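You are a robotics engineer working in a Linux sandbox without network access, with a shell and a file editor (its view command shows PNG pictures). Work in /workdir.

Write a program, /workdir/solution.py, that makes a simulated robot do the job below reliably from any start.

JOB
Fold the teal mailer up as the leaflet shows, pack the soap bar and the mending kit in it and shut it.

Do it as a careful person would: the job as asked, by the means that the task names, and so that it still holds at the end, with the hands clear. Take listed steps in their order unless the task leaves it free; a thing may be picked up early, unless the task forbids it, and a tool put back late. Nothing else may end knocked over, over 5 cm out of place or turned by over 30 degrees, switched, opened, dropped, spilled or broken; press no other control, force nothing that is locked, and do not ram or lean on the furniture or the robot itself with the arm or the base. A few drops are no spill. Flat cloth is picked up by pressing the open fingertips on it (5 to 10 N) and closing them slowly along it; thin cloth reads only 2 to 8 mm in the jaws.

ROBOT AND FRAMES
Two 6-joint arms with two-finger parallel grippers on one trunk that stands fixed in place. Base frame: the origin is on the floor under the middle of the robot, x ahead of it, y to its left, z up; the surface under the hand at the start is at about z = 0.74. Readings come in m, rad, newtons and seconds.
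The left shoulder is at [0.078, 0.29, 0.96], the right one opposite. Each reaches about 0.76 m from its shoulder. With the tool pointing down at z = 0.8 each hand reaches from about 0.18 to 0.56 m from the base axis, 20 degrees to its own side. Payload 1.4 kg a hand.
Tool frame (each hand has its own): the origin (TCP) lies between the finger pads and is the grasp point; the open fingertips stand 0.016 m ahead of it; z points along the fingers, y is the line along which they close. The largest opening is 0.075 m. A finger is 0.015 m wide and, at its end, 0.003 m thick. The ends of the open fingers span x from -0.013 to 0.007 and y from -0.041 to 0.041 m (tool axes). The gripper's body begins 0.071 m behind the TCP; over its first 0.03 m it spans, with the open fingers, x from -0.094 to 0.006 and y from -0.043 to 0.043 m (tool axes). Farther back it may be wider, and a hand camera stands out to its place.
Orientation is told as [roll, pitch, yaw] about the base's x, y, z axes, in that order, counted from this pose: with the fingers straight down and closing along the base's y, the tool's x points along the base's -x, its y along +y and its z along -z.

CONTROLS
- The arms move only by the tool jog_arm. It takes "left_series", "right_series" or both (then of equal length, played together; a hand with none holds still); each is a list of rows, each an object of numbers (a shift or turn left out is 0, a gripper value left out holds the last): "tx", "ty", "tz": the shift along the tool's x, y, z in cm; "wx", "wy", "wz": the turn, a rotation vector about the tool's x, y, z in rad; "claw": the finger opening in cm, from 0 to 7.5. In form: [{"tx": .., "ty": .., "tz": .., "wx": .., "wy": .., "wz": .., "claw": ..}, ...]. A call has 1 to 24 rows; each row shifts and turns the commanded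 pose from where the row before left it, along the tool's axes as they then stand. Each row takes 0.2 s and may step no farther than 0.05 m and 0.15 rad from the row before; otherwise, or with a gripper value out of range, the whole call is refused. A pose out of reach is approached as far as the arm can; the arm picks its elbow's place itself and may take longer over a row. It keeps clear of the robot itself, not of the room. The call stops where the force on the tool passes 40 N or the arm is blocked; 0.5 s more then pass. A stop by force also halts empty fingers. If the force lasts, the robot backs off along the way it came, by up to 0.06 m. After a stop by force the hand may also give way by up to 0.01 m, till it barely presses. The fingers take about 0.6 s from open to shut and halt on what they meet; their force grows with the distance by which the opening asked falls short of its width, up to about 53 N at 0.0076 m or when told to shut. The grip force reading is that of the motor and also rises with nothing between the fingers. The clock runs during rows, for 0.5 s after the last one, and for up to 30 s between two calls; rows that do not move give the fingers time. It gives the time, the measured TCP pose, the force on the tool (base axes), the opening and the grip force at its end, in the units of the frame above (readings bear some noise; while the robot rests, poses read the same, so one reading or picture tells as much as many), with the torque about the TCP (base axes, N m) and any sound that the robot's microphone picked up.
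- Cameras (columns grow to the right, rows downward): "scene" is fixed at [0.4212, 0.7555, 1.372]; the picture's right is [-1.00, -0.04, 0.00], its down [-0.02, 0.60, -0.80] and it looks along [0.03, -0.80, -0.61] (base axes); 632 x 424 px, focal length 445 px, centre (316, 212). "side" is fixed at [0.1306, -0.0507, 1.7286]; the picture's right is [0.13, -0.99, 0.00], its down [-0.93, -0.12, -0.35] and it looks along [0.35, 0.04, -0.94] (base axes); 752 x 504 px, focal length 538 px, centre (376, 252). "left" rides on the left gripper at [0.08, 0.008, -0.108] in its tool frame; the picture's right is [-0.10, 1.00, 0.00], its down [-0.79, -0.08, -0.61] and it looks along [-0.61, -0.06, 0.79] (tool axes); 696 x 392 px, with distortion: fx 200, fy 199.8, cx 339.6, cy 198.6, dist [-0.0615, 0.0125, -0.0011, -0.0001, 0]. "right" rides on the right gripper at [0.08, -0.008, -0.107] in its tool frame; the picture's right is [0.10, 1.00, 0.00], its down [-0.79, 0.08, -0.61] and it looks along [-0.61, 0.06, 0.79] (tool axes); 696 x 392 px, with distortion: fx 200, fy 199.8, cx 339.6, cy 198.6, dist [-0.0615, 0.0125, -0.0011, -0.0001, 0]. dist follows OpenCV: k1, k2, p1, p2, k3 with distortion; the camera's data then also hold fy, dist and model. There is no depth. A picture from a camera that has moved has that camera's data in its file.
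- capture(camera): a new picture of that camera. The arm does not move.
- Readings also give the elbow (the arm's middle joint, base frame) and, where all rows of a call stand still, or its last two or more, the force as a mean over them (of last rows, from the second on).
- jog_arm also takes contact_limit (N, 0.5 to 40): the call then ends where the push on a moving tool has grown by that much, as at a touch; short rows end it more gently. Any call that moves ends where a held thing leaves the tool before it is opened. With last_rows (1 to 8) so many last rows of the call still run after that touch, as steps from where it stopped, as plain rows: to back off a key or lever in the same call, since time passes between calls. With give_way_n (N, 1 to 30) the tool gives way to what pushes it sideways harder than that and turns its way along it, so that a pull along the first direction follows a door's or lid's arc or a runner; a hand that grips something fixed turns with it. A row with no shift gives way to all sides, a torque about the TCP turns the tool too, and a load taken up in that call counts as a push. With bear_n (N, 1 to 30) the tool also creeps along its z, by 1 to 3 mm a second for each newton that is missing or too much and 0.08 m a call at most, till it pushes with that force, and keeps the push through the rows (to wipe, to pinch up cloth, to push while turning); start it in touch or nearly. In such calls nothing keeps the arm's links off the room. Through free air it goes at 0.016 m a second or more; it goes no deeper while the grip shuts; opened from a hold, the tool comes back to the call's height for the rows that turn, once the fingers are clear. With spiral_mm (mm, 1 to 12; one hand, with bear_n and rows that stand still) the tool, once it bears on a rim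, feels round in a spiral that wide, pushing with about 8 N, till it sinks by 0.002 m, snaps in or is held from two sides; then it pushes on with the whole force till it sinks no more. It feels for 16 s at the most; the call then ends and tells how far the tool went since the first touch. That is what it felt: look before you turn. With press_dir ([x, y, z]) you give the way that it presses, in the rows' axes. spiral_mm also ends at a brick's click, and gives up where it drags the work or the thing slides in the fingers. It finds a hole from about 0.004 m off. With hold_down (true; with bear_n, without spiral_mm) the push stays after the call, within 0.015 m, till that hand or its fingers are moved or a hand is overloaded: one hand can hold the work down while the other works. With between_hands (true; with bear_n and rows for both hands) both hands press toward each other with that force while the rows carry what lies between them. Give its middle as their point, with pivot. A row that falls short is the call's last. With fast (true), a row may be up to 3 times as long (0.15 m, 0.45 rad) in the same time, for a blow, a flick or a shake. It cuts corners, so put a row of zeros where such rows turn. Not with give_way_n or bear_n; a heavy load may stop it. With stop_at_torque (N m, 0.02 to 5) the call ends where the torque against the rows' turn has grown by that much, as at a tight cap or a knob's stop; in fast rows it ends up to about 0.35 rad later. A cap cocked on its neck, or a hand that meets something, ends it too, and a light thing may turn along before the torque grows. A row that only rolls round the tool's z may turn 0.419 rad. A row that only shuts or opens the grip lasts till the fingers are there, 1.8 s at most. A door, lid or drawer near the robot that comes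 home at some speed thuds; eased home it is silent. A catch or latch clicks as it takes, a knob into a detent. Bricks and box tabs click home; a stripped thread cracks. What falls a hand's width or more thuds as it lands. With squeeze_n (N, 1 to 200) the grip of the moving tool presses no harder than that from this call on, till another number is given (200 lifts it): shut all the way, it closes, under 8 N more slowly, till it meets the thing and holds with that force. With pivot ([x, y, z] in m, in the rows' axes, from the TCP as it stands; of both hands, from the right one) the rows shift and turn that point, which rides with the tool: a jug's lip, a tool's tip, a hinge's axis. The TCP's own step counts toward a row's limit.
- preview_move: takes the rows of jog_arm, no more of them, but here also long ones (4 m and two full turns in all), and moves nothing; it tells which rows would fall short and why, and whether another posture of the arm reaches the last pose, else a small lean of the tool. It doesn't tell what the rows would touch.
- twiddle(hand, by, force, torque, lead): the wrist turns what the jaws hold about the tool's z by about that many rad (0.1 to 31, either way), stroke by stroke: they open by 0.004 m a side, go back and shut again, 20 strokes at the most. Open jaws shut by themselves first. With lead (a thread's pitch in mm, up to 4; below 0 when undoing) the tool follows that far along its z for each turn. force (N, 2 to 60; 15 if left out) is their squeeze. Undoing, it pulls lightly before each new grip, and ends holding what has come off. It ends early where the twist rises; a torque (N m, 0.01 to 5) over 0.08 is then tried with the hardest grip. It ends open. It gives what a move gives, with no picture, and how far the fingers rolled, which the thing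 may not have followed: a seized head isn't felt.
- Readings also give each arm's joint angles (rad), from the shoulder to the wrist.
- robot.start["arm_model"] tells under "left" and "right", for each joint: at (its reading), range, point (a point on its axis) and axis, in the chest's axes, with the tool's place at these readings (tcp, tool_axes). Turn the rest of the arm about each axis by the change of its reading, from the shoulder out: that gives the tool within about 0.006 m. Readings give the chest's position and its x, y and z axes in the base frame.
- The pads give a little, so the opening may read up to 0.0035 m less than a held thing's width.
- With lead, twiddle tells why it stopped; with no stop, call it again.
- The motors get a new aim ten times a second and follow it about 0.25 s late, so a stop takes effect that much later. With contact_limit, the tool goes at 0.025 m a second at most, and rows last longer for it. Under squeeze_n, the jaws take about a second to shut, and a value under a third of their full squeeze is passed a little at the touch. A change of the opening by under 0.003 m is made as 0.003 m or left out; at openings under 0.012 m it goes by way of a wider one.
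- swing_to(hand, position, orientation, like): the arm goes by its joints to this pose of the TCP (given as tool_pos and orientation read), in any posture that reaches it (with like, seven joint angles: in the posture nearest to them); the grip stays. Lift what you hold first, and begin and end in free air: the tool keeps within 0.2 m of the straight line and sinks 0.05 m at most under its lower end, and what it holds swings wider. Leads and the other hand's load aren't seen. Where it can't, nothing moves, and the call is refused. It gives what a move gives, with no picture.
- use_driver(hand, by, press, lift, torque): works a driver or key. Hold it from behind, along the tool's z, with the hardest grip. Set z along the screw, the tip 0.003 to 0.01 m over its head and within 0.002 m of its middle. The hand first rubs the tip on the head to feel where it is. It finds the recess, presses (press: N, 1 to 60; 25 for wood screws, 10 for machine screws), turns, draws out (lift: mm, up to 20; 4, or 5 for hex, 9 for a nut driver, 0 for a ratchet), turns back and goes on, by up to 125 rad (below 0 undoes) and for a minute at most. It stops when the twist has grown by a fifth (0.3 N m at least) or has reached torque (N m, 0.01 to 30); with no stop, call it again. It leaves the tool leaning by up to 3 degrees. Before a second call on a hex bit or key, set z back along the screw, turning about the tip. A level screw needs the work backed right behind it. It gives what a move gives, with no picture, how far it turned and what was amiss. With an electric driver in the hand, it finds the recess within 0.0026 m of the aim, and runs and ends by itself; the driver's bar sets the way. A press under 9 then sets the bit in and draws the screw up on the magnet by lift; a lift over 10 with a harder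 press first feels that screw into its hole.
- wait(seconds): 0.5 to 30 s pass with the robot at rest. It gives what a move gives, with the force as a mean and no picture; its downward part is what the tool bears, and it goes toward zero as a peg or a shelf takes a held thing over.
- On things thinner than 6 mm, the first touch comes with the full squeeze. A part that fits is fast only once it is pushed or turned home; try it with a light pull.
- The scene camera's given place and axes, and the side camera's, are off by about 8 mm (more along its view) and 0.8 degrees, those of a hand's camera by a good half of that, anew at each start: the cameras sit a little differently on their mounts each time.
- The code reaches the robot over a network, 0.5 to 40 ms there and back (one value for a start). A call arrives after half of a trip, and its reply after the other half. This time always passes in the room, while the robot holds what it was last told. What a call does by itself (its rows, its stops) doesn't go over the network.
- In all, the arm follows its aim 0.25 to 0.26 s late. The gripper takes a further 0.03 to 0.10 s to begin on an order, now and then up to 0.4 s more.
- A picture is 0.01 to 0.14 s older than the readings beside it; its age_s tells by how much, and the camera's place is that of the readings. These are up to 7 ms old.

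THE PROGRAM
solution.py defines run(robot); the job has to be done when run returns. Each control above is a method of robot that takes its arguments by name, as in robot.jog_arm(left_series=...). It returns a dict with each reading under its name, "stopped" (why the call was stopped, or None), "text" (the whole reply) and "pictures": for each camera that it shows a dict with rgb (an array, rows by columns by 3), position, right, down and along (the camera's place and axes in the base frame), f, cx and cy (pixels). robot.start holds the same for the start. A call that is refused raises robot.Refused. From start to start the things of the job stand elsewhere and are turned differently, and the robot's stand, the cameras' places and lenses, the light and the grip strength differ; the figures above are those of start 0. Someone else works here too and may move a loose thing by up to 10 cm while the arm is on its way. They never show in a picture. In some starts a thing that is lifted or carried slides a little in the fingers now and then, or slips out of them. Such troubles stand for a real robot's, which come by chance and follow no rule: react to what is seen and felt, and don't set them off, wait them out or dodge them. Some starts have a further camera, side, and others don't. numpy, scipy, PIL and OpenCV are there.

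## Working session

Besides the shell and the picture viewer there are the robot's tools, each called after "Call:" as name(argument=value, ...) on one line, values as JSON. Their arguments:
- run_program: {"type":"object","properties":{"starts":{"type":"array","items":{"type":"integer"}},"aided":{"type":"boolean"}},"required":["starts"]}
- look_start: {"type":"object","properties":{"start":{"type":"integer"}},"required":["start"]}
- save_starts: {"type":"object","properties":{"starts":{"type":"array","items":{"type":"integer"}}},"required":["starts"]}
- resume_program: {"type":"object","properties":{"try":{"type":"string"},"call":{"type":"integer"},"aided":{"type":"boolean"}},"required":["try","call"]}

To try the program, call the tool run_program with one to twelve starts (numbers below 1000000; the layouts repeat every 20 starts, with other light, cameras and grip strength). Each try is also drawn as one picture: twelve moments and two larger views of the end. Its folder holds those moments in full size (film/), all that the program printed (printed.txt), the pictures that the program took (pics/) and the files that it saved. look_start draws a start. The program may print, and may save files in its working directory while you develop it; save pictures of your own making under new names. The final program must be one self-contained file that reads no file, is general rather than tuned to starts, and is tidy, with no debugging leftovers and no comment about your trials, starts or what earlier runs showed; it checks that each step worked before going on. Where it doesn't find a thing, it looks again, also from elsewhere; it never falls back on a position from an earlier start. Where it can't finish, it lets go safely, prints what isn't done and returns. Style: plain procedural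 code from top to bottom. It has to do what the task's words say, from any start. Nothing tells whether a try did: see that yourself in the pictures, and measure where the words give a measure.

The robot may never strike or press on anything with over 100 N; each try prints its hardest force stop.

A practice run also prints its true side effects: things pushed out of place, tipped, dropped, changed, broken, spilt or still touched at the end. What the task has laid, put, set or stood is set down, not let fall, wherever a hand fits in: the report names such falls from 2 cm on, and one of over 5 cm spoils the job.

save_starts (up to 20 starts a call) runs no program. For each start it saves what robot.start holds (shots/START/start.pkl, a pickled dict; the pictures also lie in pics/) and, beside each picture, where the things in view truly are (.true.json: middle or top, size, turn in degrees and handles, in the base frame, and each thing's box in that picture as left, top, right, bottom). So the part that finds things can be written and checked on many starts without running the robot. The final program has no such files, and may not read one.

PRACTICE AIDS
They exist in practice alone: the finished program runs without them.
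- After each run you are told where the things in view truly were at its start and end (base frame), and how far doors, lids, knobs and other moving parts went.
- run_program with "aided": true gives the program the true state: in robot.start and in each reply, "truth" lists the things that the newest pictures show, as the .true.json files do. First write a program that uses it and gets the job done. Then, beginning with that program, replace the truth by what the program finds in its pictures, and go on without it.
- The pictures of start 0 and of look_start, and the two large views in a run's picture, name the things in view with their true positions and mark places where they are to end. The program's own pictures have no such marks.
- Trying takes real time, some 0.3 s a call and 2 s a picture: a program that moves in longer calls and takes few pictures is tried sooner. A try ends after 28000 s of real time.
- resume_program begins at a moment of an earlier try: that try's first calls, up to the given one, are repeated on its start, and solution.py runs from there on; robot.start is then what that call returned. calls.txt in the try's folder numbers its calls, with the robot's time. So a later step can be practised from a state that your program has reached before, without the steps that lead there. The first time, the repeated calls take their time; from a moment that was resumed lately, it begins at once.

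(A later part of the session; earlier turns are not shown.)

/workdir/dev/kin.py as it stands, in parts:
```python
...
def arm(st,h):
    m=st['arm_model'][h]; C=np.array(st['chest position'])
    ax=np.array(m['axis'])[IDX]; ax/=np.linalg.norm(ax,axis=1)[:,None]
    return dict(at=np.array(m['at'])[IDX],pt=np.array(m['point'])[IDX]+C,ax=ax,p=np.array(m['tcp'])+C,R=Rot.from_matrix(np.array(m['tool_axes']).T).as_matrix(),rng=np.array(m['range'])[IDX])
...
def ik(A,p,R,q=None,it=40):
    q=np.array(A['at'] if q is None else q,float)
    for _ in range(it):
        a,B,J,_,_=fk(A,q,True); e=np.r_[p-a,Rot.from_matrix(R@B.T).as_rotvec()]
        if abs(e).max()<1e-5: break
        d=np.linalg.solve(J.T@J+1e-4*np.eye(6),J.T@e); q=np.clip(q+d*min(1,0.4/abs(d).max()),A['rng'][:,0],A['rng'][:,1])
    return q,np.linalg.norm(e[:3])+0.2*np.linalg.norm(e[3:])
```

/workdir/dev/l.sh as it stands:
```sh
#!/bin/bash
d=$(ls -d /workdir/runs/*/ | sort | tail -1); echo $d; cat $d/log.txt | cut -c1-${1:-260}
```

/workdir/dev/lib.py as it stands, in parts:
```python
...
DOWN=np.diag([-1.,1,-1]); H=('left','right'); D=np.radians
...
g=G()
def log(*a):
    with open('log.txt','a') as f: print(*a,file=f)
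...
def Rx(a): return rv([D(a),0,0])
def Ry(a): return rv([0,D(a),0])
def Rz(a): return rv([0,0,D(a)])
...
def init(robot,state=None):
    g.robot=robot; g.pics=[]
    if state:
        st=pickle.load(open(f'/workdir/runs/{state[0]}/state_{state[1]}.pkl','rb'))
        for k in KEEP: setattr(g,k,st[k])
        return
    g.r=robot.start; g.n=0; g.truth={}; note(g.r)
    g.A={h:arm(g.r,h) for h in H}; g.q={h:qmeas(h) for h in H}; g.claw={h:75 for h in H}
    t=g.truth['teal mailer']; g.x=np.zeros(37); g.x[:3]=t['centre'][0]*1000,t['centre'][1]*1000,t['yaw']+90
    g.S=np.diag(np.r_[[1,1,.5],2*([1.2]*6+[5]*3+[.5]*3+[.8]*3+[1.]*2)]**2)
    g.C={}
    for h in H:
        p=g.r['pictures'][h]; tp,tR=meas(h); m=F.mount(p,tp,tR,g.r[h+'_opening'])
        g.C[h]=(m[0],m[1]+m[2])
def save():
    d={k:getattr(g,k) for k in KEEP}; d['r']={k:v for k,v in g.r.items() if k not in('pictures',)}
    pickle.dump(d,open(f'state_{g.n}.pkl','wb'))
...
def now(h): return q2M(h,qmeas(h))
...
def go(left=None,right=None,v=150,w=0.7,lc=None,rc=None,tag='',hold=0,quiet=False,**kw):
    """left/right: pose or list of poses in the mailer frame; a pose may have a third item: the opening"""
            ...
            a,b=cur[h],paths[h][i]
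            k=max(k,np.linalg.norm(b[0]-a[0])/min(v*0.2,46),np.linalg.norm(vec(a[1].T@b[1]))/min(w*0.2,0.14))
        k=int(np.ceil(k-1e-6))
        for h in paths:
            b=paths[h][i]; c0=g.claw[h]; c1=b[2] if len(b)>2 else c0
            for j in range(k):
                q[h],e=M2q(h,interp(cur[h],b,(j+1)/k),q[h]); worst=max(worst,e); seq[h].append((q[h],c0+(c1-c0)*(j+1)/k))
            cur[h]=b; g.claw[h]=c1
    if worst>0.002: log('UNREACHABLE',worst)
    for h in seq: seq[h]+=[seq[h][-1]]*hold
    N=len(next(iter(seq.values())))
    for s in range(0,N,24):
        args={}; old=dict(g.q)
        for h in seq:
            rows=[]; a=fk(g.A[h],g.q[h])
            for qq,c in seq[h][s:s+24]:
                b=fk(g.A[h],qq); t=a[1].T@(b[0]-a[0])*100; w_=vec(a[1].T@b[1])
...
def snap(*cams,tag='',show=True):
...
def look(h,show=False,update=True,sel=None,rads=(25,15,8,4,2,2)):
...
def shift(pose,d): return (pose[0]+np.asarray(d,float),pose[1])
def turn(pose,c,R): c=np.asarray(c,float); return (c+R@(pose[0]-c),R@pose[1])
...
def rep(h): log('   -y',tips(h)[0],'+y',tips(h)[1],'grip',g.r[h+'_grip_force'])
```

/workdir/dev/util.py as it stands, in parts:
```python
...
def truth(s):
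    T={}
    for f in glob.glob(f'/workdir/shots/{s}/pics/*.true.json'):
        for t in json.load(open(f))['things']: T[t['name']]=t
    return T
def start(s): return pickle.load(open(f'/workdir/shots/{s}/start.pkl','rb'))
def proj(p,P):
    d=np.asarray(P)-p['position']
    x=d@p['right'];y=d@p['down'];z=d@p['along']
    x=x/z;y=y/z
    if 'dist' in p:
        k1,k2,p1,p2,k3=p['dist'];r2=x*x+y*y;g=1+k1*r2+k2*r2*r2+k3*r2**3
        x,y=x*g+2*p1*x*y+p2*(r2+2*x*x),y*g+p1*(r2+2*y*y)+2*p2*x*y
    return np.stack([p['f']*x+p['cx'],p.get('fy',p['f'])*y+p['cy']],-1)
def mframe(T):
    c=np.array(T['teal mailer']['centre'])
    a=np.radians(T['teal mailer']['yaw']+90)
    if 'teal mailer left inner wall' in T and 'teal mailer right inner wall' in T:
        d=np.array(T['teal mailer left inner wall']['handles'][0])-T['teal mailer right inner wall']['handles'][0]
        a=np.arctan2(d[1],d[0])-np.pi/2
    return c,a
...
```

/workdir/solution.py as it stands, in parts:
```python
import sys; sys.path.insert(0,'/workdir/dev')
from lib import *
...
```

Call:
resume_program(try="015_start0", call=74, aided=true)

```text
start 0: the program ran to its end; ended at 149 s after 21 calls; force stops 0; side effects: mailer is still touched; picture: runs/016_start0/film.png
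truly, at the start (base frame, m): teal mailer middle [0.369, -0.019, 0.741], turned -100.0 degrees; soap bar middle [0.449, 0.33, 0.749], turned 41.0 degrees; teal mailer inside top [0.373, -0.02, 0.743], turned -100.0 degrees; mending kit middle [0.491, -0.334, 0.749], turned -180.0 degrees; teal mailer right outer wall middle [0.347, -0.137, 0.741], turned to -0.0 degrees (shut 90.0, open 0.0); teal mailer right front ear middle [0.266, -0.111, 0.741], turned to -0.0 degrees (shut 90.0, open 0.0); teal mailer right wall top middle [0.341, -0.171, 0.741], turned to 0.0 degrees (shut 90.0, open 0.0); teal mailer right inner wall middle [0.335, -0.205, 0.741], turned to 0.0 degrees (shut 90.0, open 0.0); teal mailer left front ear middle [0.306, 0.103, 0.741], turned to -0.0 degrees (shut 90.0, open 0.0); teal mailer right back ear middle [0.432, -0.141, 0.741], turned to 0.0 degrees (shut 90.0, open 0.0); teal mailer front wall middle [0.285, -0.004, 0.741], turned to 0.0 degrees (shut 90.0, open 0.0); teal mailer left wall top middle [0.397, 0.133, 0.741], turned to 0.0 degrees (shut 90.0, open 0.0); teal mailer left outer wall middle [0.391, 0.099, 0.741], turned to -0.0 degrees (shut 90.0, open 0.0); teal mailer left inner wall middle [0.403, 0.167, 0.741], turned to 0.0 degrees (shut 90.0, open 0.0); teal mailer back wall middle [0.453, -0.035, 0.741], turned to -0.0 degrees (shut 90.0, open 0.0); teal mailer right lid wing middle [0.518, -0.148, 0.741], turned to 0.0 degrees (shut 90.0, open 0.0)
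truly, at the end (base frame, m): teal mailer middle [0.385, -0.087, 0.741], turned -98.0 degrees; soap bar middle [0.449, 0.33, 0.749], turned 41.0 degrees; teal mailer inside top [0.389, -0.088, 0.743], turned -98.0 degrees; mending kit middle [0.491, -0.334, 0.749], turned -180.0 degrees; teal mailer left outer wall middle [0.398, 0.005, 0.773], turned to 82.4 degrees (shut 90.0, open 0.0); teal mailer left wall top middle [0.399, 0.009, 0.807], turned to 1.2 degrees (shut 90.0, open 0.0); teal mailer right outer wall middle [0.368, -0.206, 0.741], turned to 0.0 degrees (shut 90.0, open 0.0); teal mailer left inner wall middle [0.399, 0.012, 0.842], turned to 1.8 degrees (shut 90.0, open 0.0); teal mailer left back ear middle [0.483, 0.009, 0.742], turned to 0.4 degrees (shut 90.0, open 0.0); teal mailer left front ear middle [0.317, 0.033, 0.742], turned to 0.9 degrees (shut 90.0, open 0.0); teal mailer right front ear middle [0.286, -0.183, 0.742], turned to 1.0 degrees (shut 90.0, open 0.0); teal mailer front wall middle [0.3, -0.075, 0.742], turned to 0.1 degrees (shut 90.0, open 0.0); teal mailer right wall top middle [0.363, -0.24, 0.742], turned to 13.3 degrees (shut 90.0, open 0.0); teal mailer right back ear middle [0.453, -0.207, 0.742], turned to 1.0 degrees (shut 90.0, open 0.0); teal mailer back wall middle [0.47, -0.099, 0.741], turned to 0.0 degrees (shut 90.0, open 0.0); teal mailer right inner wall middle [0.359, -0.271, 0.756], turned to 12.2 degrees (shut 90.0, open 0.0)
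truly, parts that move: teal mailer right outer wall turns from 90 (shut) to 0 (open) degrees: -0 at the start, -0 to 0.2 on the way, 0 at the end; teal mailer right front ear turns from 90 (shut) to 0 (open) degrees: -0 at the start, -0 to 1.1 on the way, 1 at the end; teal mailer right wall top turns from 90 (shut) to 0 (open) degrees: 0 at the start, 0 to 13.4 on the way, 13.3 at the end; teal mailer right inner wall turns from 90 (shut) to 0 (open) degrees: 0 at the start, 0 to 12.2 on the way, 12.2 at the end; teal mailer left front ear turns from 90 (shut) to 0 (open) degrees: -0 at the start, -0 to 1.1 on the way, 0.9 at the end; teal mailer right back ear turns from 90 (shut) to 0 (open) degrees: 0 at the start, 0 to 1.2 on the way, 1 at the end; teal mailer front wall turns from 90 (shut) to 0 (open) degrees: 0 at the start, 0 to 3.4 on the way, 0.1 at the end; teal mailer left wall top turns from 90 (shut) to 0 (open) degrees: 0 at the start, -12.2 to 20.1 on the way, 1.2 at the end
```

```bash
cd /workdir; dev/l.sh
```

```text
/workdir/runs/016_start0/
[ 9.4 74.2 20.8] [139.3, 1.2, 1.9]
[ 9.2 74.5 20.7] [138.9, 1.2, 1.9]
[ 9.5 75.2 20.8] [138.3, 1.2, 1.8]
[10.3 76.7 20.8] [137.7, 1.2, 1.8]
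[10.5 79.7 21.2] [133.9, 1.2, 1.8]
[10.3 86.3 20.4] [121.9, 1.2, 1.8]
[ 7.7 93.4 17.2] [101.1, 1.2, 1.8]
[ 6.9 98.7 15.2] [83.3, 1.2, 1.8]
[  6.9 105.4  14.9] [80.5, 1.2, 1.8]
[  6.6 111.9  14.4] [80.5, 1.2, 1.8]
[  6.8 117.3  14.1] [80.5, 1.2, 1.8]
[ 9.2 75.  19.3] [139.1, 1.2, 1.8]
[ 9.4 74.7 19.4] [139.3, 1.2, 1.8]
[ 9.8 75.7 19.5] [138.9, 1.2, 1.8]
[10.  76.8 19.8] [138.3, 1.2, 1.8]
[11.5 79.4 19.9] [137.2, 1.2, 1.8]
[10.6 86.7 20.3] [120.7, 1.2, 1.8]
[ 8.5 95.4 17. ] [95.7, 1.2, 1.8]
[  7.4 103.4  15.3] [82.4, 1.2, 1.8]
[  7.3 112.1  14.7] [82.4, 1.2, 1.8]
[  6.7 120.5  14.9] [82.4, 1.2, 1.8]
```

```bash
cd /workdir; cat > dev/top.py <<'E'
import sys; sys.path.insert(0,'/workdir/dev')
from util import *
ims=[]
for s in range(20):
    st=start(s); T=truth(s)
    X,Y=np.meshgrid(np.arange(0.85,0.0,-0.003),np.arange(0.58,-0.58,-0.003),indexing='ij')
    P=np.stack([X,Y,0*X+0.74],-1); out=None
    for c in ('scene','side'):
        p=st['pictures'][c]; q=proj(p,P).astype(np.float32)
        im=cv2.remap(p['rgb'],q[...,0],q[...,1],cv2.INTER_LINEAR)
        out=im if out is None else np.where((im.astype(int).sum(-1)>out.astype(int).sum(-1))[...,None],im,out)
    out=np.ascontiguousarray(out)
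    f=lambda x,y:(int((0.58-y)/0.003),int((0.85-x)/0.003))
    for y in(0.29,-0.29): cv2.circle(out,f(0.078,y),4,(255,0,0),-1); cv2.circle(out,f(0.078,y),int(0.5/0.003),(255,0,0),1)
    c,a=mframe(T); cv2.putText(out,f'{s} {c[0]:.2f} {c[1]:.2f} {np.degrees(a):.0f}',(4,16),0,0.55,(255,255,0),2)
    ims.append(out)
cv2.imwrite('/workdir/v/top.png',np.vstack([np.hstack(ims[i:i+4]) for i in range(0,20,4)])[...,::-1])
E
python dev/top.py
```

```text
(no output)
```

View /workdir/v/top.png

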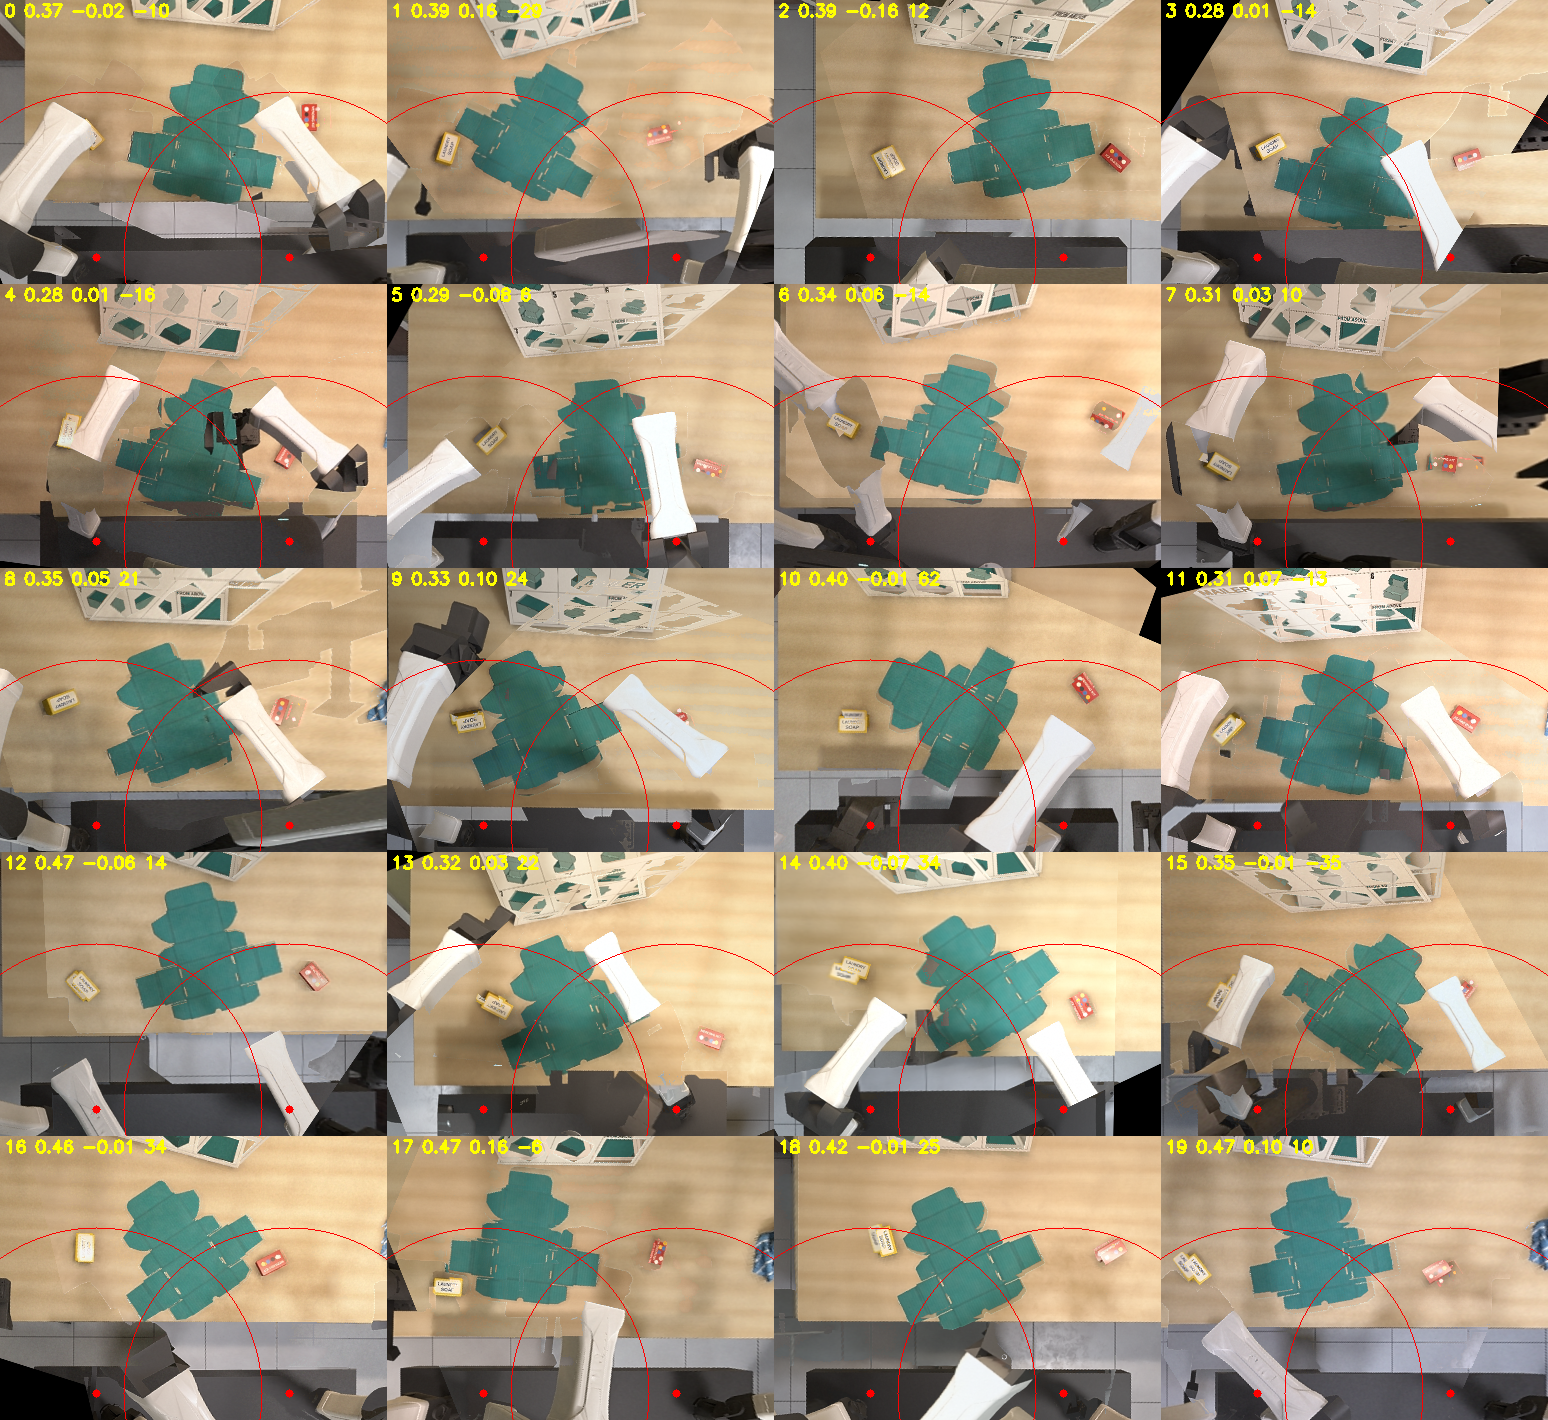

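```bash
cd /workdir; python - <<'E'
import re
s=open('dev/lib.py').read()
s=s.replace("if worst>0.002: log('UNREACHABLE',worst)","if worst>0.004: log('UNREACHABLE',worst); raise SystemExit")
s+='''
SG={'left':1,'right':-1}
def both(f,**k): return go(left=f(1),right=f(-1),**k)
def T(s,tilt=0,pitch=0,yaw=0): return Rx(-s*tilt)@Ry(-pitch)@Rz(s*yaw)@DOWN
def sync():
    t=g.truth['teal mailer']; q=dict(g.q); a=t['yaw']+90
    ax=[g.truth[k]['axis'] for k in ('front wall',) if k in g.seen]
    g.x[:3]=t['centre'][0]*1000,t['centre'][1]*1000,a; save()
def up(d=25,hands=H,**k): go(**{h:shift(now(h),[0,0,d]) for h in hands},quiet=True,**k)
def sd(a): return np.sin(D(a))
def cd(a): return np.cos(D(a))
'''
open('dev/lib.py','w').write(s)
E
cat > solution.py <<'E'
import sys; sys.path.insert(0,'/workdir/dev')
from lib import *
def run(robot):
    init(robot,('008_start0',12))
    def pose(s,v,z,t=8,u=178,o=75): return P([u,s*v,z],T(s,t,18),(3,s*o/2,16))
    both(lambda s:pose(s,140,40),hold=2)
    both(lambda s:pose(s,139,12),hold=2)
    look('left',True); look('right',True)
    both(lambda s:pose(s,138,-10),v=40)
    both(lambda s:[pose(s,116,-10),pose(s,116,20),pose(s,110,35),pose(s,102,46)],v=50)
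    snap('left','scene')
    both(lambda s:[pose(s,125,30),pose(s,145,20)],v=25)
    both(lambda s:pose(s,165,60)); sync()
    go(right=P([25,-20,30],T(-1,0,30)),left=P([180,160,35],T(1,55,0)),lc=24)
    go(right=P([25,-20,-22],T(-1,0,30)),left=P([180,135,18],T(1,55,0)),v=40)
    snap('left')
    a=P([180,97,16],T(1,55,0))
    go(left=a,v=50); go(lc=0,hold=3)
    snap('left','scene')
    for b in (20,40,60,75):
        go(left=[turn(a,[54,0,1.5],Ry(-x)) for x in np.linspace(b-15,b,3)],v=80)
    snap('left','scene')
E
```

```text
(no output)
```

Call:
resume_program(try="008_start0", call=12, aided=true)

```text
start 0: the program ran to its end; ended at 17 s after 5 calls; force stops 0; side effects: none; picture: runs/017_start0/film.png
truly, at the start (base frame, m): teal mailer middle [0.369, -0.019, 0.741], turned -100.0 degrees; soap bar middle [0.449, 0.33, 0.749], turned 41.0 degrees; teal mailer inside top [0.373, -0.02, 0.743], turned -100.0 degrees; mending kit middle [0.491, -0.334, 0.749], turned -180.0 degrees; teal mailer right outer wall middle [0.347, -0.137, 0.741], turned to -0.0 degrees (shut 90.0, open 0.0); teal mailer right front ear middle [0.266, -0.111, 0.741], turned to -0.0 degrees (shut 90.0, open 0.0); teal mailer right wall top middle [0.341, -0.171, 0.741], turned to 0.0 degrees (shut 90.0, open 0.0); teal mailer right inner wall middle [0.335, -0.205, 0.741], turned to 0.0 degrees (shut 90.0, open 0.0); teal mailer left front ear middle [0.306, 0.103, 0.741], turned to -0.0 degrees (shut 90.0, open 0.0); teal mailer right back ear middle [0.432, -0.141, 0.741], turned to 0.0 degrees (shut 90.0, open 0.0); teal mailer front wall middle [0.285, -0.004, 0.741], turned to 0.0 degrees (shut 90.0, open 0.0); teal mailer left wall top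 middle [0.397, 0.133, 0.741], turned to 0.0 degrees (shut 90.0, open 0.0); teal mailer left outer wall middle [0.391, 0.099, 0.741], turned to -0.0 degrees (shut 90.0, open 0.0); teal mailer left inner wall middle [0.403, 0.167, 0.741], turned to 0.0 degrees (shut 90.0, open 0.0); teal mailer back wall middle [0.453, -0.035, 0.741], turned to -0.0 degrees (shut 90.0, open 0.0); teal mailer right lid wing middle [0.518, -0.148, 0.741], turned to 0.0 degrees (shut 90.0, open 0.0)
truly, at the end (base frame, m): teal mailer middle [0.369, -0.019, 0.741], turned -100.0 degrees; soap bar middle [0.449, 0.33, 0.749], turned 41.0 degrees; teal mailer inside top [0.373, -0.02, 0.743], turned -100.0 degrees; mending kit middle [0.491, -0.334, 0.749], turned -180.0 degrees; teal mailer right lid wing middle [0.518, -0.148, 0.741], turned to 0.0 degrees (shut 90.0, open 0.0); teal mailer left lid wing middle [0.554, 0.049, 0.741], turned to 0.0 degrees (shut 90.0, open 0.0); teal mailer right back ear middle [0.432, -0.141, 0.741], turned to 0.0 degrees (shut 90.0, open 0.0); teal mailer left back ear middle [0.471, 0.073, 0.741], turned to 0.0 degrees (shut 90.0, open 0.0); teal mailer lid middle [0.536, -0.05, 0.741], turned to -0.0 degrees (shut 90.0, open 0.0); teal mailer tuck flap middle [0.614, -0.064, 0.741], turned to -0.0 degrees (shut 90.0, open 0.0); teal mailer back wall middle [0.453, -0.035, 0.741], turned to -0.0 degrees (shut 90.0, open 0.0); teal mailer right outer wall middle [0.347, -0.137, 0.741], turned to -0.0 degrees (shut 90.0, open 0.0); teal mailer left outer wall middle [0.391, 0.099, 0.741], turned to -0.0 degrees (shut 90.0, open 0.0); teal mailer right wall top middle [0.341, -0.171, 0.741], turned to 0.0 degrees (shut 90.0, open 0.0); teal mailer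 left wall top middle [0.397, 0.133, 0.741], turned to 0.0 degrees (shut 90.0, open 0.0); teal mailer right inner wall middle [0.335, -0.205, 0.741], turned to 0.0 degrees (shut 90.0, open 0.0)
truly, parts that move: teal mailer right outer wall turns from 90 (shut) to 0 (open) degrees: -0 at the start, -0 to -0 on the way, -0 at the end; teal mailer right front ear turns from 90 (shut) to 0 (open) degrees: -0 at the start, -0 to -0 on the way, -0 at the end; teal mailer right wall top turns from 90 (shut) to 0 (open) degrees: 0 at the start, 0 to 0 on the way, 0 at the end; teal mailer right inner wall turns from 90 (shut) to 0 (open) degrees: 0 at the start, 0 to 0 on the way, 0 at the end; teal mailer left front ear turns from 90 (shut) to 0 (open) degrees: -0 at the start, -0 to -0 on the way, -0 at the end; teal mailer right back ear turns from 90 (shut) to 0 (open) degrees: 0 at the start, 0 to 0 on the way, 0 at the end; teal mailer front wall turns from 90 (shut) to 0 (open) degrees: 0 at the start, 0 to 0 on the way, 0 at the end; teal mailer left wall top turns from 90 (shut) to 0 (open) degrees: 0 at the start, 0 to 0 on the way, 0 at the end
```

```bash
cd /workdir; dev/l.sh
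```

```text
/workdir/runs/017_start0/
#13 L[183.4 106.1 47.9] e[2 3 2] F[ 5 -1 0] o75.0 R[ 178.1 -107.4 48.6] e[-3 -4 2] F[-3 -2 1] o75.0 | | b -0,-0,1 y1 t0
#14 L[184. 104.4 26.7] e[3 2 9] F[-4 1 1] o75.0 R[ 185. -103.7 26. ] e[ 4 -2 8] F[ 1 -1 2] o75.0 | | b -0,-0,1 y1 t0
#15 snap left   | b -0,-0,1 y1 t0
#15 look left n=144 m=0.13 err [-0.1  2.8 -1.6  0.4 -0.1  0.2]
#16 snap right   | b -0,-0,1 y1 t0
#16 look right n=139 m=0.19 err [ 1.4 -1.9 -0.2 -0.2 -0.  -0.4]
#17 L[186. 103.6 8.7] e[ 5 3 13] F[0 0 3] o75.0 R[ 185.1 -102.8 7.7] e[ 4 -2 12] F[-1 -2 3] o75.0 | | b -0,-0,1 y1 t0
UNREACHABLE 0.020352757871856496
```

View /workdir/v/m0.png

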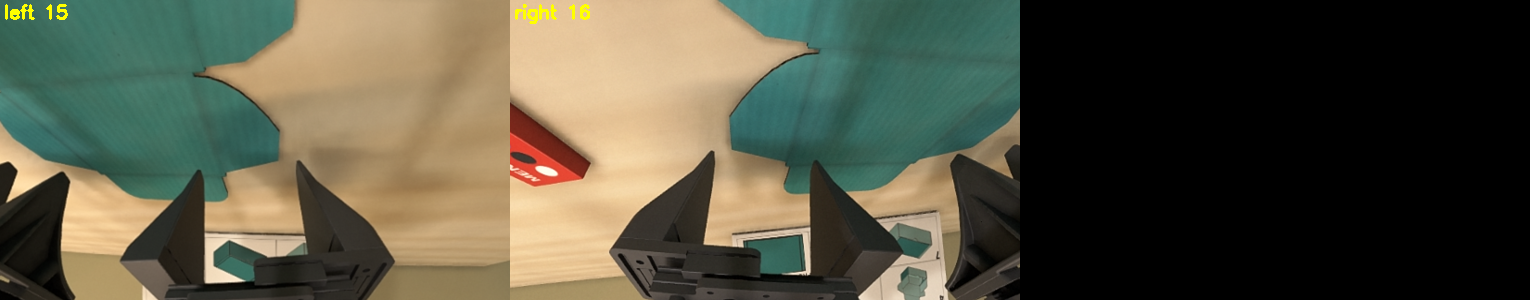

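```bash
cd /workdir; cat > dev/reach.py <<'E'
import sys; sys.path.insert(0,'/workdir/dev')
from lib import *
from util import start
st=start(0); AR={h:arm(st,h) for h in H}
def solve(h,pose,x0,q=None,y0=0):
    p=(pose[0]+[x0,y0,740])/1000
    return ik(AR[h],p,pose[1],q,it=60)
if __name__=='__main__':
    np.set_printoptions(precision=3)
    A=AR['left']; print(A['rng'].T); print(A['at']); print(A['pt']); print(A['ax']); print(A['p'])
    np.set_printoptions(precision=0)
    print('min pitch for the left tip at (x,y), z=5/60/130; tilt 0 | tilt 25 | tilt 55')
    for y in (0,40,80,120,200):
        row=[]
        for x in (280,350,420,480,540,600):
            c=[]
            for t in (0,25,55):
                d=[]
                for z in (5,60,130):
                    ok=[p for p in range(-40,91,5) if solve('left',P([x,y,z],T(1,t,p)),0)[1]<0.001][:1] if 0 else None
                    for p in range(-40,91,10):
                        if solve('left',P([x,y,z],T(1,t,p)),0)[1]<0.001: break
                    d.append(str(p))
                c.append('/'.join(d))
            row.append(f'x{x}: '+' | '.join(c))
        print('y',y); print('  '+'\n  '.join(row))
E
time python dev/reach.py
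```

```text
[[-2.583 -1.536  0.035 -1.536  0.035 -2.059]
 [ 3.019  2.059  3.054  1.536  3.107  2.059]]
[0.497 0.194 1.637 1.307 1.563 0.496]
[[0.06  0.3   0.919]
 [0.077 0.291 0.96 ]
 [0.122 0.266 1.219]
 [0.344 0.146 1.214]
 [0.379 0.127 1.14 ]
 [0.344 0.146 1.105]]
[[ 0.     0.    -1.   ]
 [ 0.476  0.879  0.   ]
 [ 0.476  0.879  0.   ]
 [ 0.476  0.879  0.   ]
 [ 0.879 -0.476  0.003]
 [ 0.001  0.008  1.   ]]
[0.3   0.145 0.974]
min pitch for the left tip at (x,y), z=5/60/130; tilt 0 | tilt 25 | tilt 55
y 0
  x280: -30/-30/-20 | -40/-40/-40 | -40/-40/-40
  x350: -20/-20/-10 | -30/-30/-20 | -30/-30/-30
  x420: 0/0/0 | -20/-20/-10 | -20/-20/-20
  x480: 10/10/20 | 0/0/0 | -10/-10/-10
  x540: 20/20/30 | 10/10/10 | 0/0/0
  x600: 40/40/40 | 20/20/30 | 10/10/10
y 40
  x280: -40/-30/-30 | -40/-40/-40 | -40/-40/-40
  x350: -20/-20/-10 | -30/-30/-30 | -30/-30/-30
  x420: -10/-10/0 | -20/-20/-10 | -20/-20/-20
  x480: 0/10/10 | -10/-10/0 | -10/-10/-10
  x540: 20/20/20 | 10/10/10 | 0/0/0
  x600: 30/30/40 | 20/20/20 | 10/10/10
y 80
  x280: -40/-40/-30 | -40/-40/-40 | -40/-40/-40
  x350: -30/-20/-20 | -30/-30/-30 | -30/-30/-30
  x420: -10/-10/0 | -20/-20/-10 | -20/-20/-20
  x480: 0/0/10 | -10/-10/0 | -10/-10/-10
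  x540: 10/10/20 | 0/10/10 | 0/0/0
  x600: 30/30/30 | 20/20/20 | 10/10/10
y 120
  x280: -40/-40/-30 | -40/-40/-40 | -40/-40/-30
  x350: -30/-30/-20 | -40/-30/-30 | -30/-30/-20
  x420: -20/-10/-10 | -20/-20/-10 | -20/-20/-10
  x480: 0/0/0 | -10/-10/0 | -10/-10/-10
  x540: 10/10/20 | 0/0/10 | 0/0/0
  x600: 20/20/30 | 20/20/20 | 10/10/10
y 200
  x280: -40/-40/-30 | -40/-40/-40 | -40/-40/-30
  x350: -30/-30/-20 | -40/-30/-20 | -30/-20/-20
  x420: -20/-20/-10 | -20/-20/-10 | -20/-10/-10
  x480: -10/-10/0 | -10/-10/0 | -10/-10/0
  x540: 0/10/10 | 0/0/10 | 10/0/10
  x600: 20/20/20 | 20/20/20 | 20/20/20
real	0m11.452s
user	0m11.559s
sys	0m0.064s
```

```bash
cd /workdir; sed -i "s/init(robot,('008_start0',12))/init(robot,('017_start0',16))/; s/T(s,t,18)/T(s,t,27)/; /pose(s,140,40)/d; /look('left',True)/d" solution.py; sed -i "s/T(1,55,0)/T(1,55,8)/g" solution.py
```

```text
(no output)
```

Call:
resume_program(try="017_start0", call=16, aided=true)

```text
start 0: the program ran to its end; ended at 25 s after 7 calls; force stops 1, the hardest at 40 N; side effects: none; picture: runs/018_start0/film.png
truly, at the start (base frame, m): teal mailer middle [0.369, -0.019, 0.741], turned -100.0 degrees; soap bar middle [0.449, 0.33, 0.749], turned 41.0 degrees; teal mailer inside top [0.373, -0.02, 0.743], turned -100.0 degrees; mending kit middle [0.491, -0.334, 0.749], turned -180.0 degrees; teal mailer right outer wall middle [0.347, -0.137, 0.741], turned to -0.0 degrees (shut 90.0, open 0.0); teal mailer right front ear middle [0.266, -0.111, 0.741], turned to -0.0 degrees (shut 90.0, open 0.0); teal mailer right wall top middle [0.341, -0.171, 0.741], turned to 0.0 degrees (shut 90.0, open 0.0); teal mailer right inner wall middle [0.335, -0.205, 0.741], turned to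 0.0 degrees (shut 90.0, open 0.0); teal mailer left front ear middle [0.306, 0.103, 0.741], turned to -0.0 degrees (shut 90.0, open 0.0); teal mailer right back ear middle [0.432, -0.141, 0.741], turned to 0.0 degrees (shut 90.0, open 0.0); teal mailer front wall middle [0.285, -0.004, 0.741], turned to 0.0 degrees (shut 90.0, open 0.0); teal mailer left wall top middle [0.397, 0.133, 0.741], turned to 0.0 degrees (shut 90.0, open 0.0); teal mailer left outer wall middle [0.391, 0.099, 0.741], turned to -0.0 degrees (shut 90.0, open 0.0); teal mailer left inner wall middle [0.403, 0.167, 0.741], turned to 0.0 degrees (shut 90.0, open 0.0); teal mailer back wall middle [0.453, -0.035, 0.741], turned to -0.0 degrees (shut 90.0, open 0.0); teal mailer right lid wing middle [0.518, -0.148, 0.741], turned to 0.0 degrees (shut 90.0, open 0.0)
truly, at the end (base frame, m): teal mailer middle [0.364, -0.018, 0.742], turned -101.0 degrees; soap bar middle [0.449, 0.33, 0.749], turned 41.0 degrees; teal mailer inside top [0.368, -0.019, 0.743], turned -101.0 degrees; mending kit middle [0.491, -0.334, 0.749], turned -180.0 degrees; teal mailer left lid wing middle [0.55, 0.048, 0.742], turned to 1.0 degrees (shut 90.0, open 0.0); teal mailer right lid wing middle [0.512, -0.149, 0.742], turned to 1.3 degrees (shut 90.0, open 0.0); teal mailer left back ear middle [0.468, 0.072, 0.742], turned to -0.0 degrees (shut 90.0, open 0.0); teal mailer right back ear middle [0.426, -0.141, 0.742], turned to 0.2 degrees (shut 90.0, open 0.0); teal mailer lid middle [0.531, -0.051, 0.742], turned to 0.0 degrees (shut 90.0, open 0.0); teal mailer tuck flap middle [0.609, -0.066, 0.742], turned to -0.0 degrees (shut 90.0, open 0.0); teal mailer back wall middle [0.448, -0.035, 0.742], turned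 to -0.0 degrees (shut 90.0, open 0.0); teal mailer left outer wall middle [0.387, 0.099, 0.742], turned to 0.0 degrees (shut 90.0, open 0.0); teal mailer left wall top middle [0.394, 0.134, 0.742], turned to -0.1 degrees (shut 90.0, open 0.0); teal mailer right outer wall middle [0.341, -0.136, 0.742], turned to 0.1 degrees (shut 90.0, open 0.0); teal mailer right wall top middle [0.335, -0.17, 0.742], turned to 0.1 degrees (shut 90.0, open 0.0); teal mailer left inner wall middle [0.4, 0.167, 0.742], turned to -0.0 degrees (shut 90.0, open 0.0)
truly, parts that move: teal mailer right outer wall turns from 90 (shut) to 0 (open) degrees: -0 at the start, -0 to 0.1 on the way, 0.1 at the end; teal mailer right front ear turns from 90 (shut) to 0 (open) degrees: -0 at the start, -0 to -0 on the way, -0 at the end; teal mailer right wall top turns from 90 (shut) to 0 (open) degrees: 0 at the start, 0 to 0.1 on the way, 0.1 at the end; teal mailer right inner wall turns from 90 (shut) to 0 (open) degrees: 0 at the start, 0 to 0 on the way, 0 at the end; teal mailer left front ear turns from 90 (shut) to 0 (open) degrees: -0 at the start, -0 to -0 on the way, -0 at the end; teal mailer right back ear turns from 90 (shut) to 0 (open) degrees: 0 at the start, 0 to 0.2 on the way, 0.2 at the end; teal mailer front wall turns from 90 (shut) to 0 (open) degrees: 0 at the start, 0 to 0 on the way, 0 at the end; teal mailer left wall top turns from 90 (shut) to 0 (open) degrees: 0 at the start, -0.1 to 0 on the way, -0.1 at the end
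```

```bash
cd /workdir; dev/l.sh
```

```text
/workdir/runs/018_start0/
#17 L[184.5 105.6 17.3] e[4 2 0] F[-2 0 0] o75.0 R[ 181.9 -104.7 19.1] e[ 1 -1 1] F[-2 -1 0] o75.0 | | b -0,-0,1 y1 t0 stopped in row 3 (left hand): the force on the tool passed its limit at 40 N (the readings are from after the 
#18 L[186.6 105.1 8.7] e[ 6 4 12] F[ 3 -1 8] o75.0 R[ 184.6 -104.3 7.4] e[ 4 -3 11] F[1 1 8] o75.0 | | b -0,-0,1 y1 t0
#19 L[180.1 90.9 30.8] e[ -1 26 -22] F[ 0 4 -3] o75.0 R[175.1 -91. 32. ] e[ -6 -26 -21] F[-2 -3 -3] o75.0 | Lw=1 Rw=1 | b -8,1,11 y-0 t4
#21 snap left scene  Lw=1 Rw=1 | b -8,1,11 y-0 t4
#22 L[183.1 108.2 17.5] e[ 2 0 -9] F[ 6 -2 0] o75.0 R[ 180.1 -110. 18.6] e[-1 -2 -8] F[5 3 0] o75.0 | Lw=1 Rw=1 | b -6,0,2 y-0 t0
#23 L[182.2 129.2 53.9] e[ 1 1 -13] F[-2 0 -2] o75.0 R[ 183.6 -128.6 59.8] e[ 3 0 -7] F[ 3 1 -1] o75.0 | Lw=1 Rw=1 | b -6,0,2 y-0 t0
UNREACHABLE 0.027746297204416282
```

View /workdir/v/m0.png

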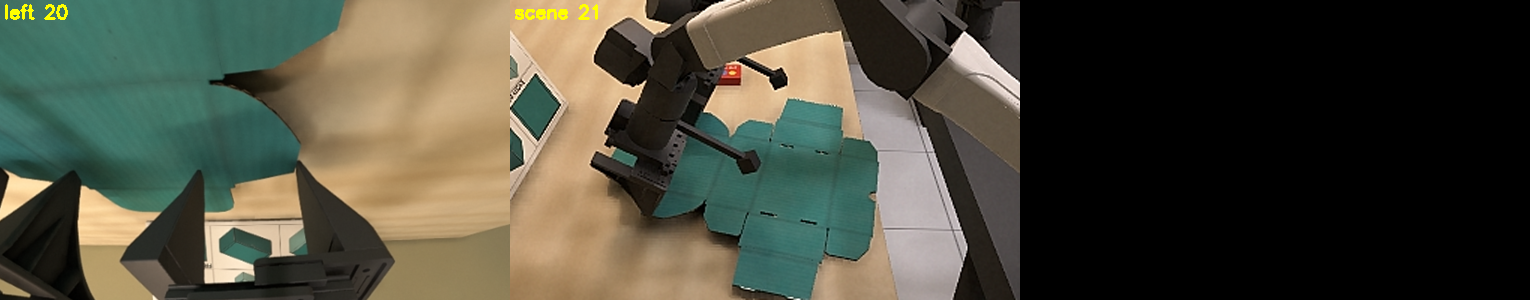

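```bash
cd /workdir; cat > solution.py <<'E'
import sys; sys.path.insert(0,'/workdir/dev')
from lib import *
def run(robot):
    init(robot,('018_start0',21))
    def pose(s,v,z,t=8,u=178,o=75,p=27): return P([u,s*v,z],T(s,t,p),(3,s*o/2,16))+(o,)
    both(lambda s:pose(s,110,55),v=50)
    for t,p in ((25,22),(40,16),(55,12),(68,10)):
        go(left=pose(1,110,52,t,p=p),w=0.3); rep('left')
    snap('left','scene')
    go(left=pose(1,108,45,68,o=0,p=10),right=pose(-1,125,50),v=60,hold=3)
    snap('left','scene')
    go(right=[pose(-1,150,40),pose(-1,160,60)],v=80)
    snap('scene')
E
```

```text
(no output)
```

Call:
resume_program(try="018_start0", call=21, aided=true)

```text
start 0: the program ran to its end; ended at 29 s after 7 calls; force stops 1, the hardest at 40 N; side effects: none; picture: runs/019_start0/film.png
truly, at the start (base frame, m): teal mailer middle [0.369, -0.019, 0.741], turned -100.0 degrees; soap bar middle [0.449, 0.33, 0.749], turned 41.0 degrees; teal mailer inside top [0.373, -0.02, 0.743], turned -100.0 degrees; mending kit middle [0.491, -0.334, 0.749], turned -180.0 degrees; teal mailer right outer wall middle [0.347, -0.137, 0.741], turned to -0.0 degrees (shut 90.0, open 0.0); teal mailer right front ear middle [0.266, -0.111, 0.741], turned to -0.0 degrees (shut 90.0, open 0.0); teal mailer right wall top middle [0.341, -0.171, 0.741], turned to 0.0 degrees (shut 90.0, open 0.0); teal mailer right inner wall middle [0.335, -0.205, 0.741], turned to 0.0 degrees (shut 90.0, open 0.0); teal mailer left front ear middle [0.306, 0.103, 0.741], turned to -0.0 degrees (shut 90.0, open 0.0); teal mailer right back ear middle [0.432, -0.141, 0.741], turned to 0.0 degrees (shut 90.0, open 0.0); teal mailer front wall middle [0.285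, -0.004, 0.741], turned to 0.0 degrees (shut 90.0, open 0.0); teal mailer left wall top middle [0.397, 0.133, 0.741], turned to 0.0 degrees (shut 90.0, open 0.0); teal mailer left outer wall middle [0.391, 0.099, 0.741], turned to -0.0 degrees (shut 90.0, open 0.0); teal mailer left inner wall middle [0.403, 0.167, 0.741], turned to 0.0 degrees (shut 90.0, open 0.0); teal mailer back wall middle [0.453, -0.035, 0.741], turned to -0.0 degrees (shut 90.0, open 0.0); teal mailer right lid wing middle [0.518, -0.148, 0.741], turned to 0.0 degrees (shut 90.0, open 0.0)
truly, at the end (base frame, m): teal mailer middle [0.372, -0.013, 0.742], turned -102.0 degrees; soap bar middle [0.449, 0.33, 0.749], turned 41.0 degrees; teal mailer inside top [0.376, -0.014, 0.743], turned -102.0 degrees; mending kit middle [0.491, -0.334, 0.749], turned -180.0 degrees; teal mailer right lid wing middle [0.517, -0.147, 0.742], turned to 1.2 degrees (shut 90.0, open 0.0); teal mailer left lid wing middle [0.559, 0.05, 0.742], turned to 1.1 degrees (shut 90.0, open 0.0); teal mailer lid middle [0.538, -0.048, 0.742], turned to -0.3 degrees (shut 90.0, open 0.0); teal mailer right back ear middle [0.432, -0.137, 0.742], turned to -0.0 degrees (shut 90.0, open 0.0); teal mailer left back ear middle [0.477, 0.076, 0.742], turned to -0.0 degrees (shut 90.0, open 0.0); teal mailer tuck flap middle [0.616, -0.065, 0.742], turned to -0.0 degrees (shut 90.0, open 0.0); teal mailer back wall middle [0.456, -0.031, 0.742], turned to 0.2 degrees (shut 90.0, open 0.0); teal mailer right outer wall middle [0.347, -0.131, 0.742], turned to 0.1 degrees (shut 90.0, open 0.0); teal mailer right wall top middle [0.34, -0.165, 0.742], turned to -0.0 degrees (shut 90.0, open 0.0); teal mailer left outer wall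 middle [0.397, 0.104, 0.742], turned to -0.0 degrees (shut 90.0, open 0.0); teal mailer left wall top middle [0.404, 0.138, 0.742], turned to 0.1 degrees (shut 90.0, open 0.0); teal mailer right inner wall middle [0.333, -0.198, 0.742], turned to -0.1 degrees (shut 90.0, open 0.0)
truly, parts that move: teal mailer right outer wall turns from 90 (shut) to 0 (open) degrees: -0 at the start, -0 to 0.1 on the way, 0.1 at the end; teal mailer right front ear turns from 90 (shut) to 0 (open) degrees: -0 at the start, -0 to -0 on the way, -0 at the end; teal mailer right wall top turns from 90 (shut) to 0 (open) degrees: 0 at the start, 0 to 0 on the way, -0 at the end; teal mailer right inner wall turns from 90 (shut) to 0 (open) degrees: 0 at the start, -0.1 to 0 on the way, -0.1 at the end; teal mailer left front ear turns from 90 (shut) to 0 (open) degrees: -0 at the start, -0 to -0 on the way, -0 at the end; teal mailer right back ear turns from 90 (shut) to 0 (open) degrees: 0 at the start, 0 to 0 on the way, -0 at the end; teal mailer front wall turns from 90 (shut) to 0 (open) degrees: 0 at the start, 0 to 0 on the way, 0 at the end; teal mailer left wall top turns from 90 (shut) to 0 (open) degrees: 0 at the start, 0 to 0.1 on the way, 0.1 at the end
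```

```bash
cd /workdir; dev/l.sh
```

```text
/workdir/runs/019_start0/
#22 L[182.1 92. 44.2] e[ 1 19 -17] F[ 4 1 -2] o75.0 R[177.6 -91.4 46.4] e[ -3 -18 -15] F[ 2 -1 -1] o75.0 | Lw=1 Rw=2 | b -5,0,16 y-0 t7
#23 L[182.6 95.4 56.2] e[ 2 19 -13] F[-9 4 -1] o75.0 | Lw=1 Rw=2 | b -5,0,16 y-0 t7
   -y [183.6  58.7  70.7] +y [181.5 132.2  41.7] grip 0.0
#24 L[188.8 100. 71.9] e[ 8 18 -5] F[-7 3 1] o75.0 | Lw=2 Rw=2 | b -1,5,18 y-1 t8
   -y [189.5  68.3  95.5] +y [188.  131.7  48.3] grip 0.1
#25 L[184.3 89.8 83.2] e[3 1 0] F[-5 -1 2] o75.0 | Lw=1 Rw=1 | b 1,6,2 y-1 t0
   -y [184.3  66.6 115.2] +y [184.2 113.   51.2] grip 0.1
#26 L[183.8 94.7 87. ] e[3 1 1] F[2 1 1] o75.0 | Lw=1 Rw=1 | b 1,6,2 y-1 t0 left hand out of reach, approached as far as the arm can: row 4 (row 4: the arm is stretched; short by 0.003 m
   -y [183.4  77.3 122.5] +y [184.3 112.   51.5] grip 0.0
#28 snap left scene  Lw=1 Rw=1 | b 1,6,2 y-1 t0
UNREACHABLE 0.007395570823688491
```

View /workdir/v/m0.png

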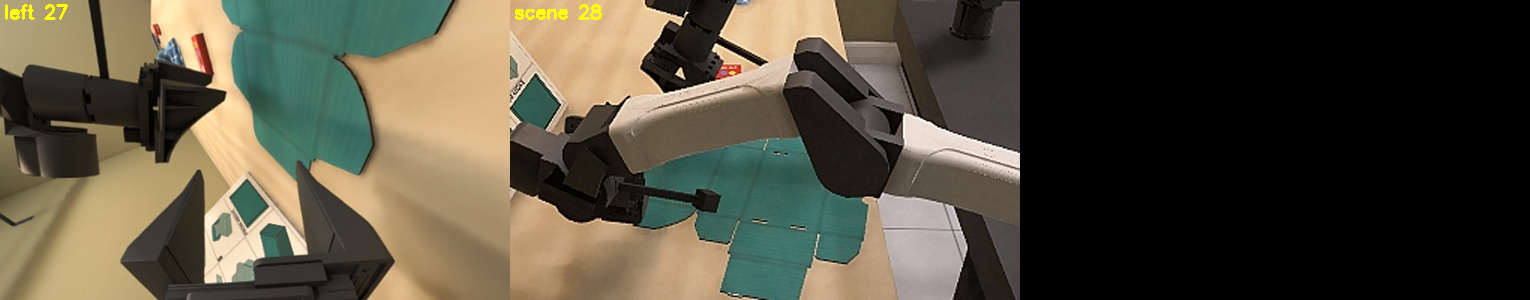

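```bash
cd /workdir; cat > solution.py <<'E'
import sys; sys.path.insert(0,'/workdir/dev')
from lib import *
def run(robot):
    init(robot,('017_start0',16))
    def pose(v,z,t=8,u=178,o=75,p=27): return P([u,v,z],T(1,t,p),(3,o/2,16))
    go(left=pose(139,35),right=P([178,-20,35],T(-1,25,28)),rc=0,w=0.4)
    go(left=pose(138,-12),right=P([178,-20,-25],T(-1,25,28)),v=35)
    go(left=[pose(110,-12),pose(110,20),pose(106,35),pose(100,48)],v=50); rep('left')
    snap('left')
    go(left=[pose(125,30),pose(145,20)],v=25)
    go(left=P([175,160,35],T(1,55,18)),lc=24,w=0.5)
    go(left=P([175,135,18],T(1,55,18)),v=40)
    snap('left')
    a=P([178,97,16],T(1,55,18))
    go(left=a,v=50); go(lc=0,hold=3)
    snap('left','scene')
    go(right=[P([178,-20,35],T(-1,25,28)),P([25,-20,30],T(-1,0,30))],rc=75)
    go(right=P([25,-20,-25],T(-1,0,30)),v=35)
    for b in (20,40,55,70):
        go(left=[turn(a,[54,0,1.5],Ry(-x)) for x in np.linspace(b-15,b,3)],v=80)
    snap('left','scene')
E
```

```text
(no output)
```

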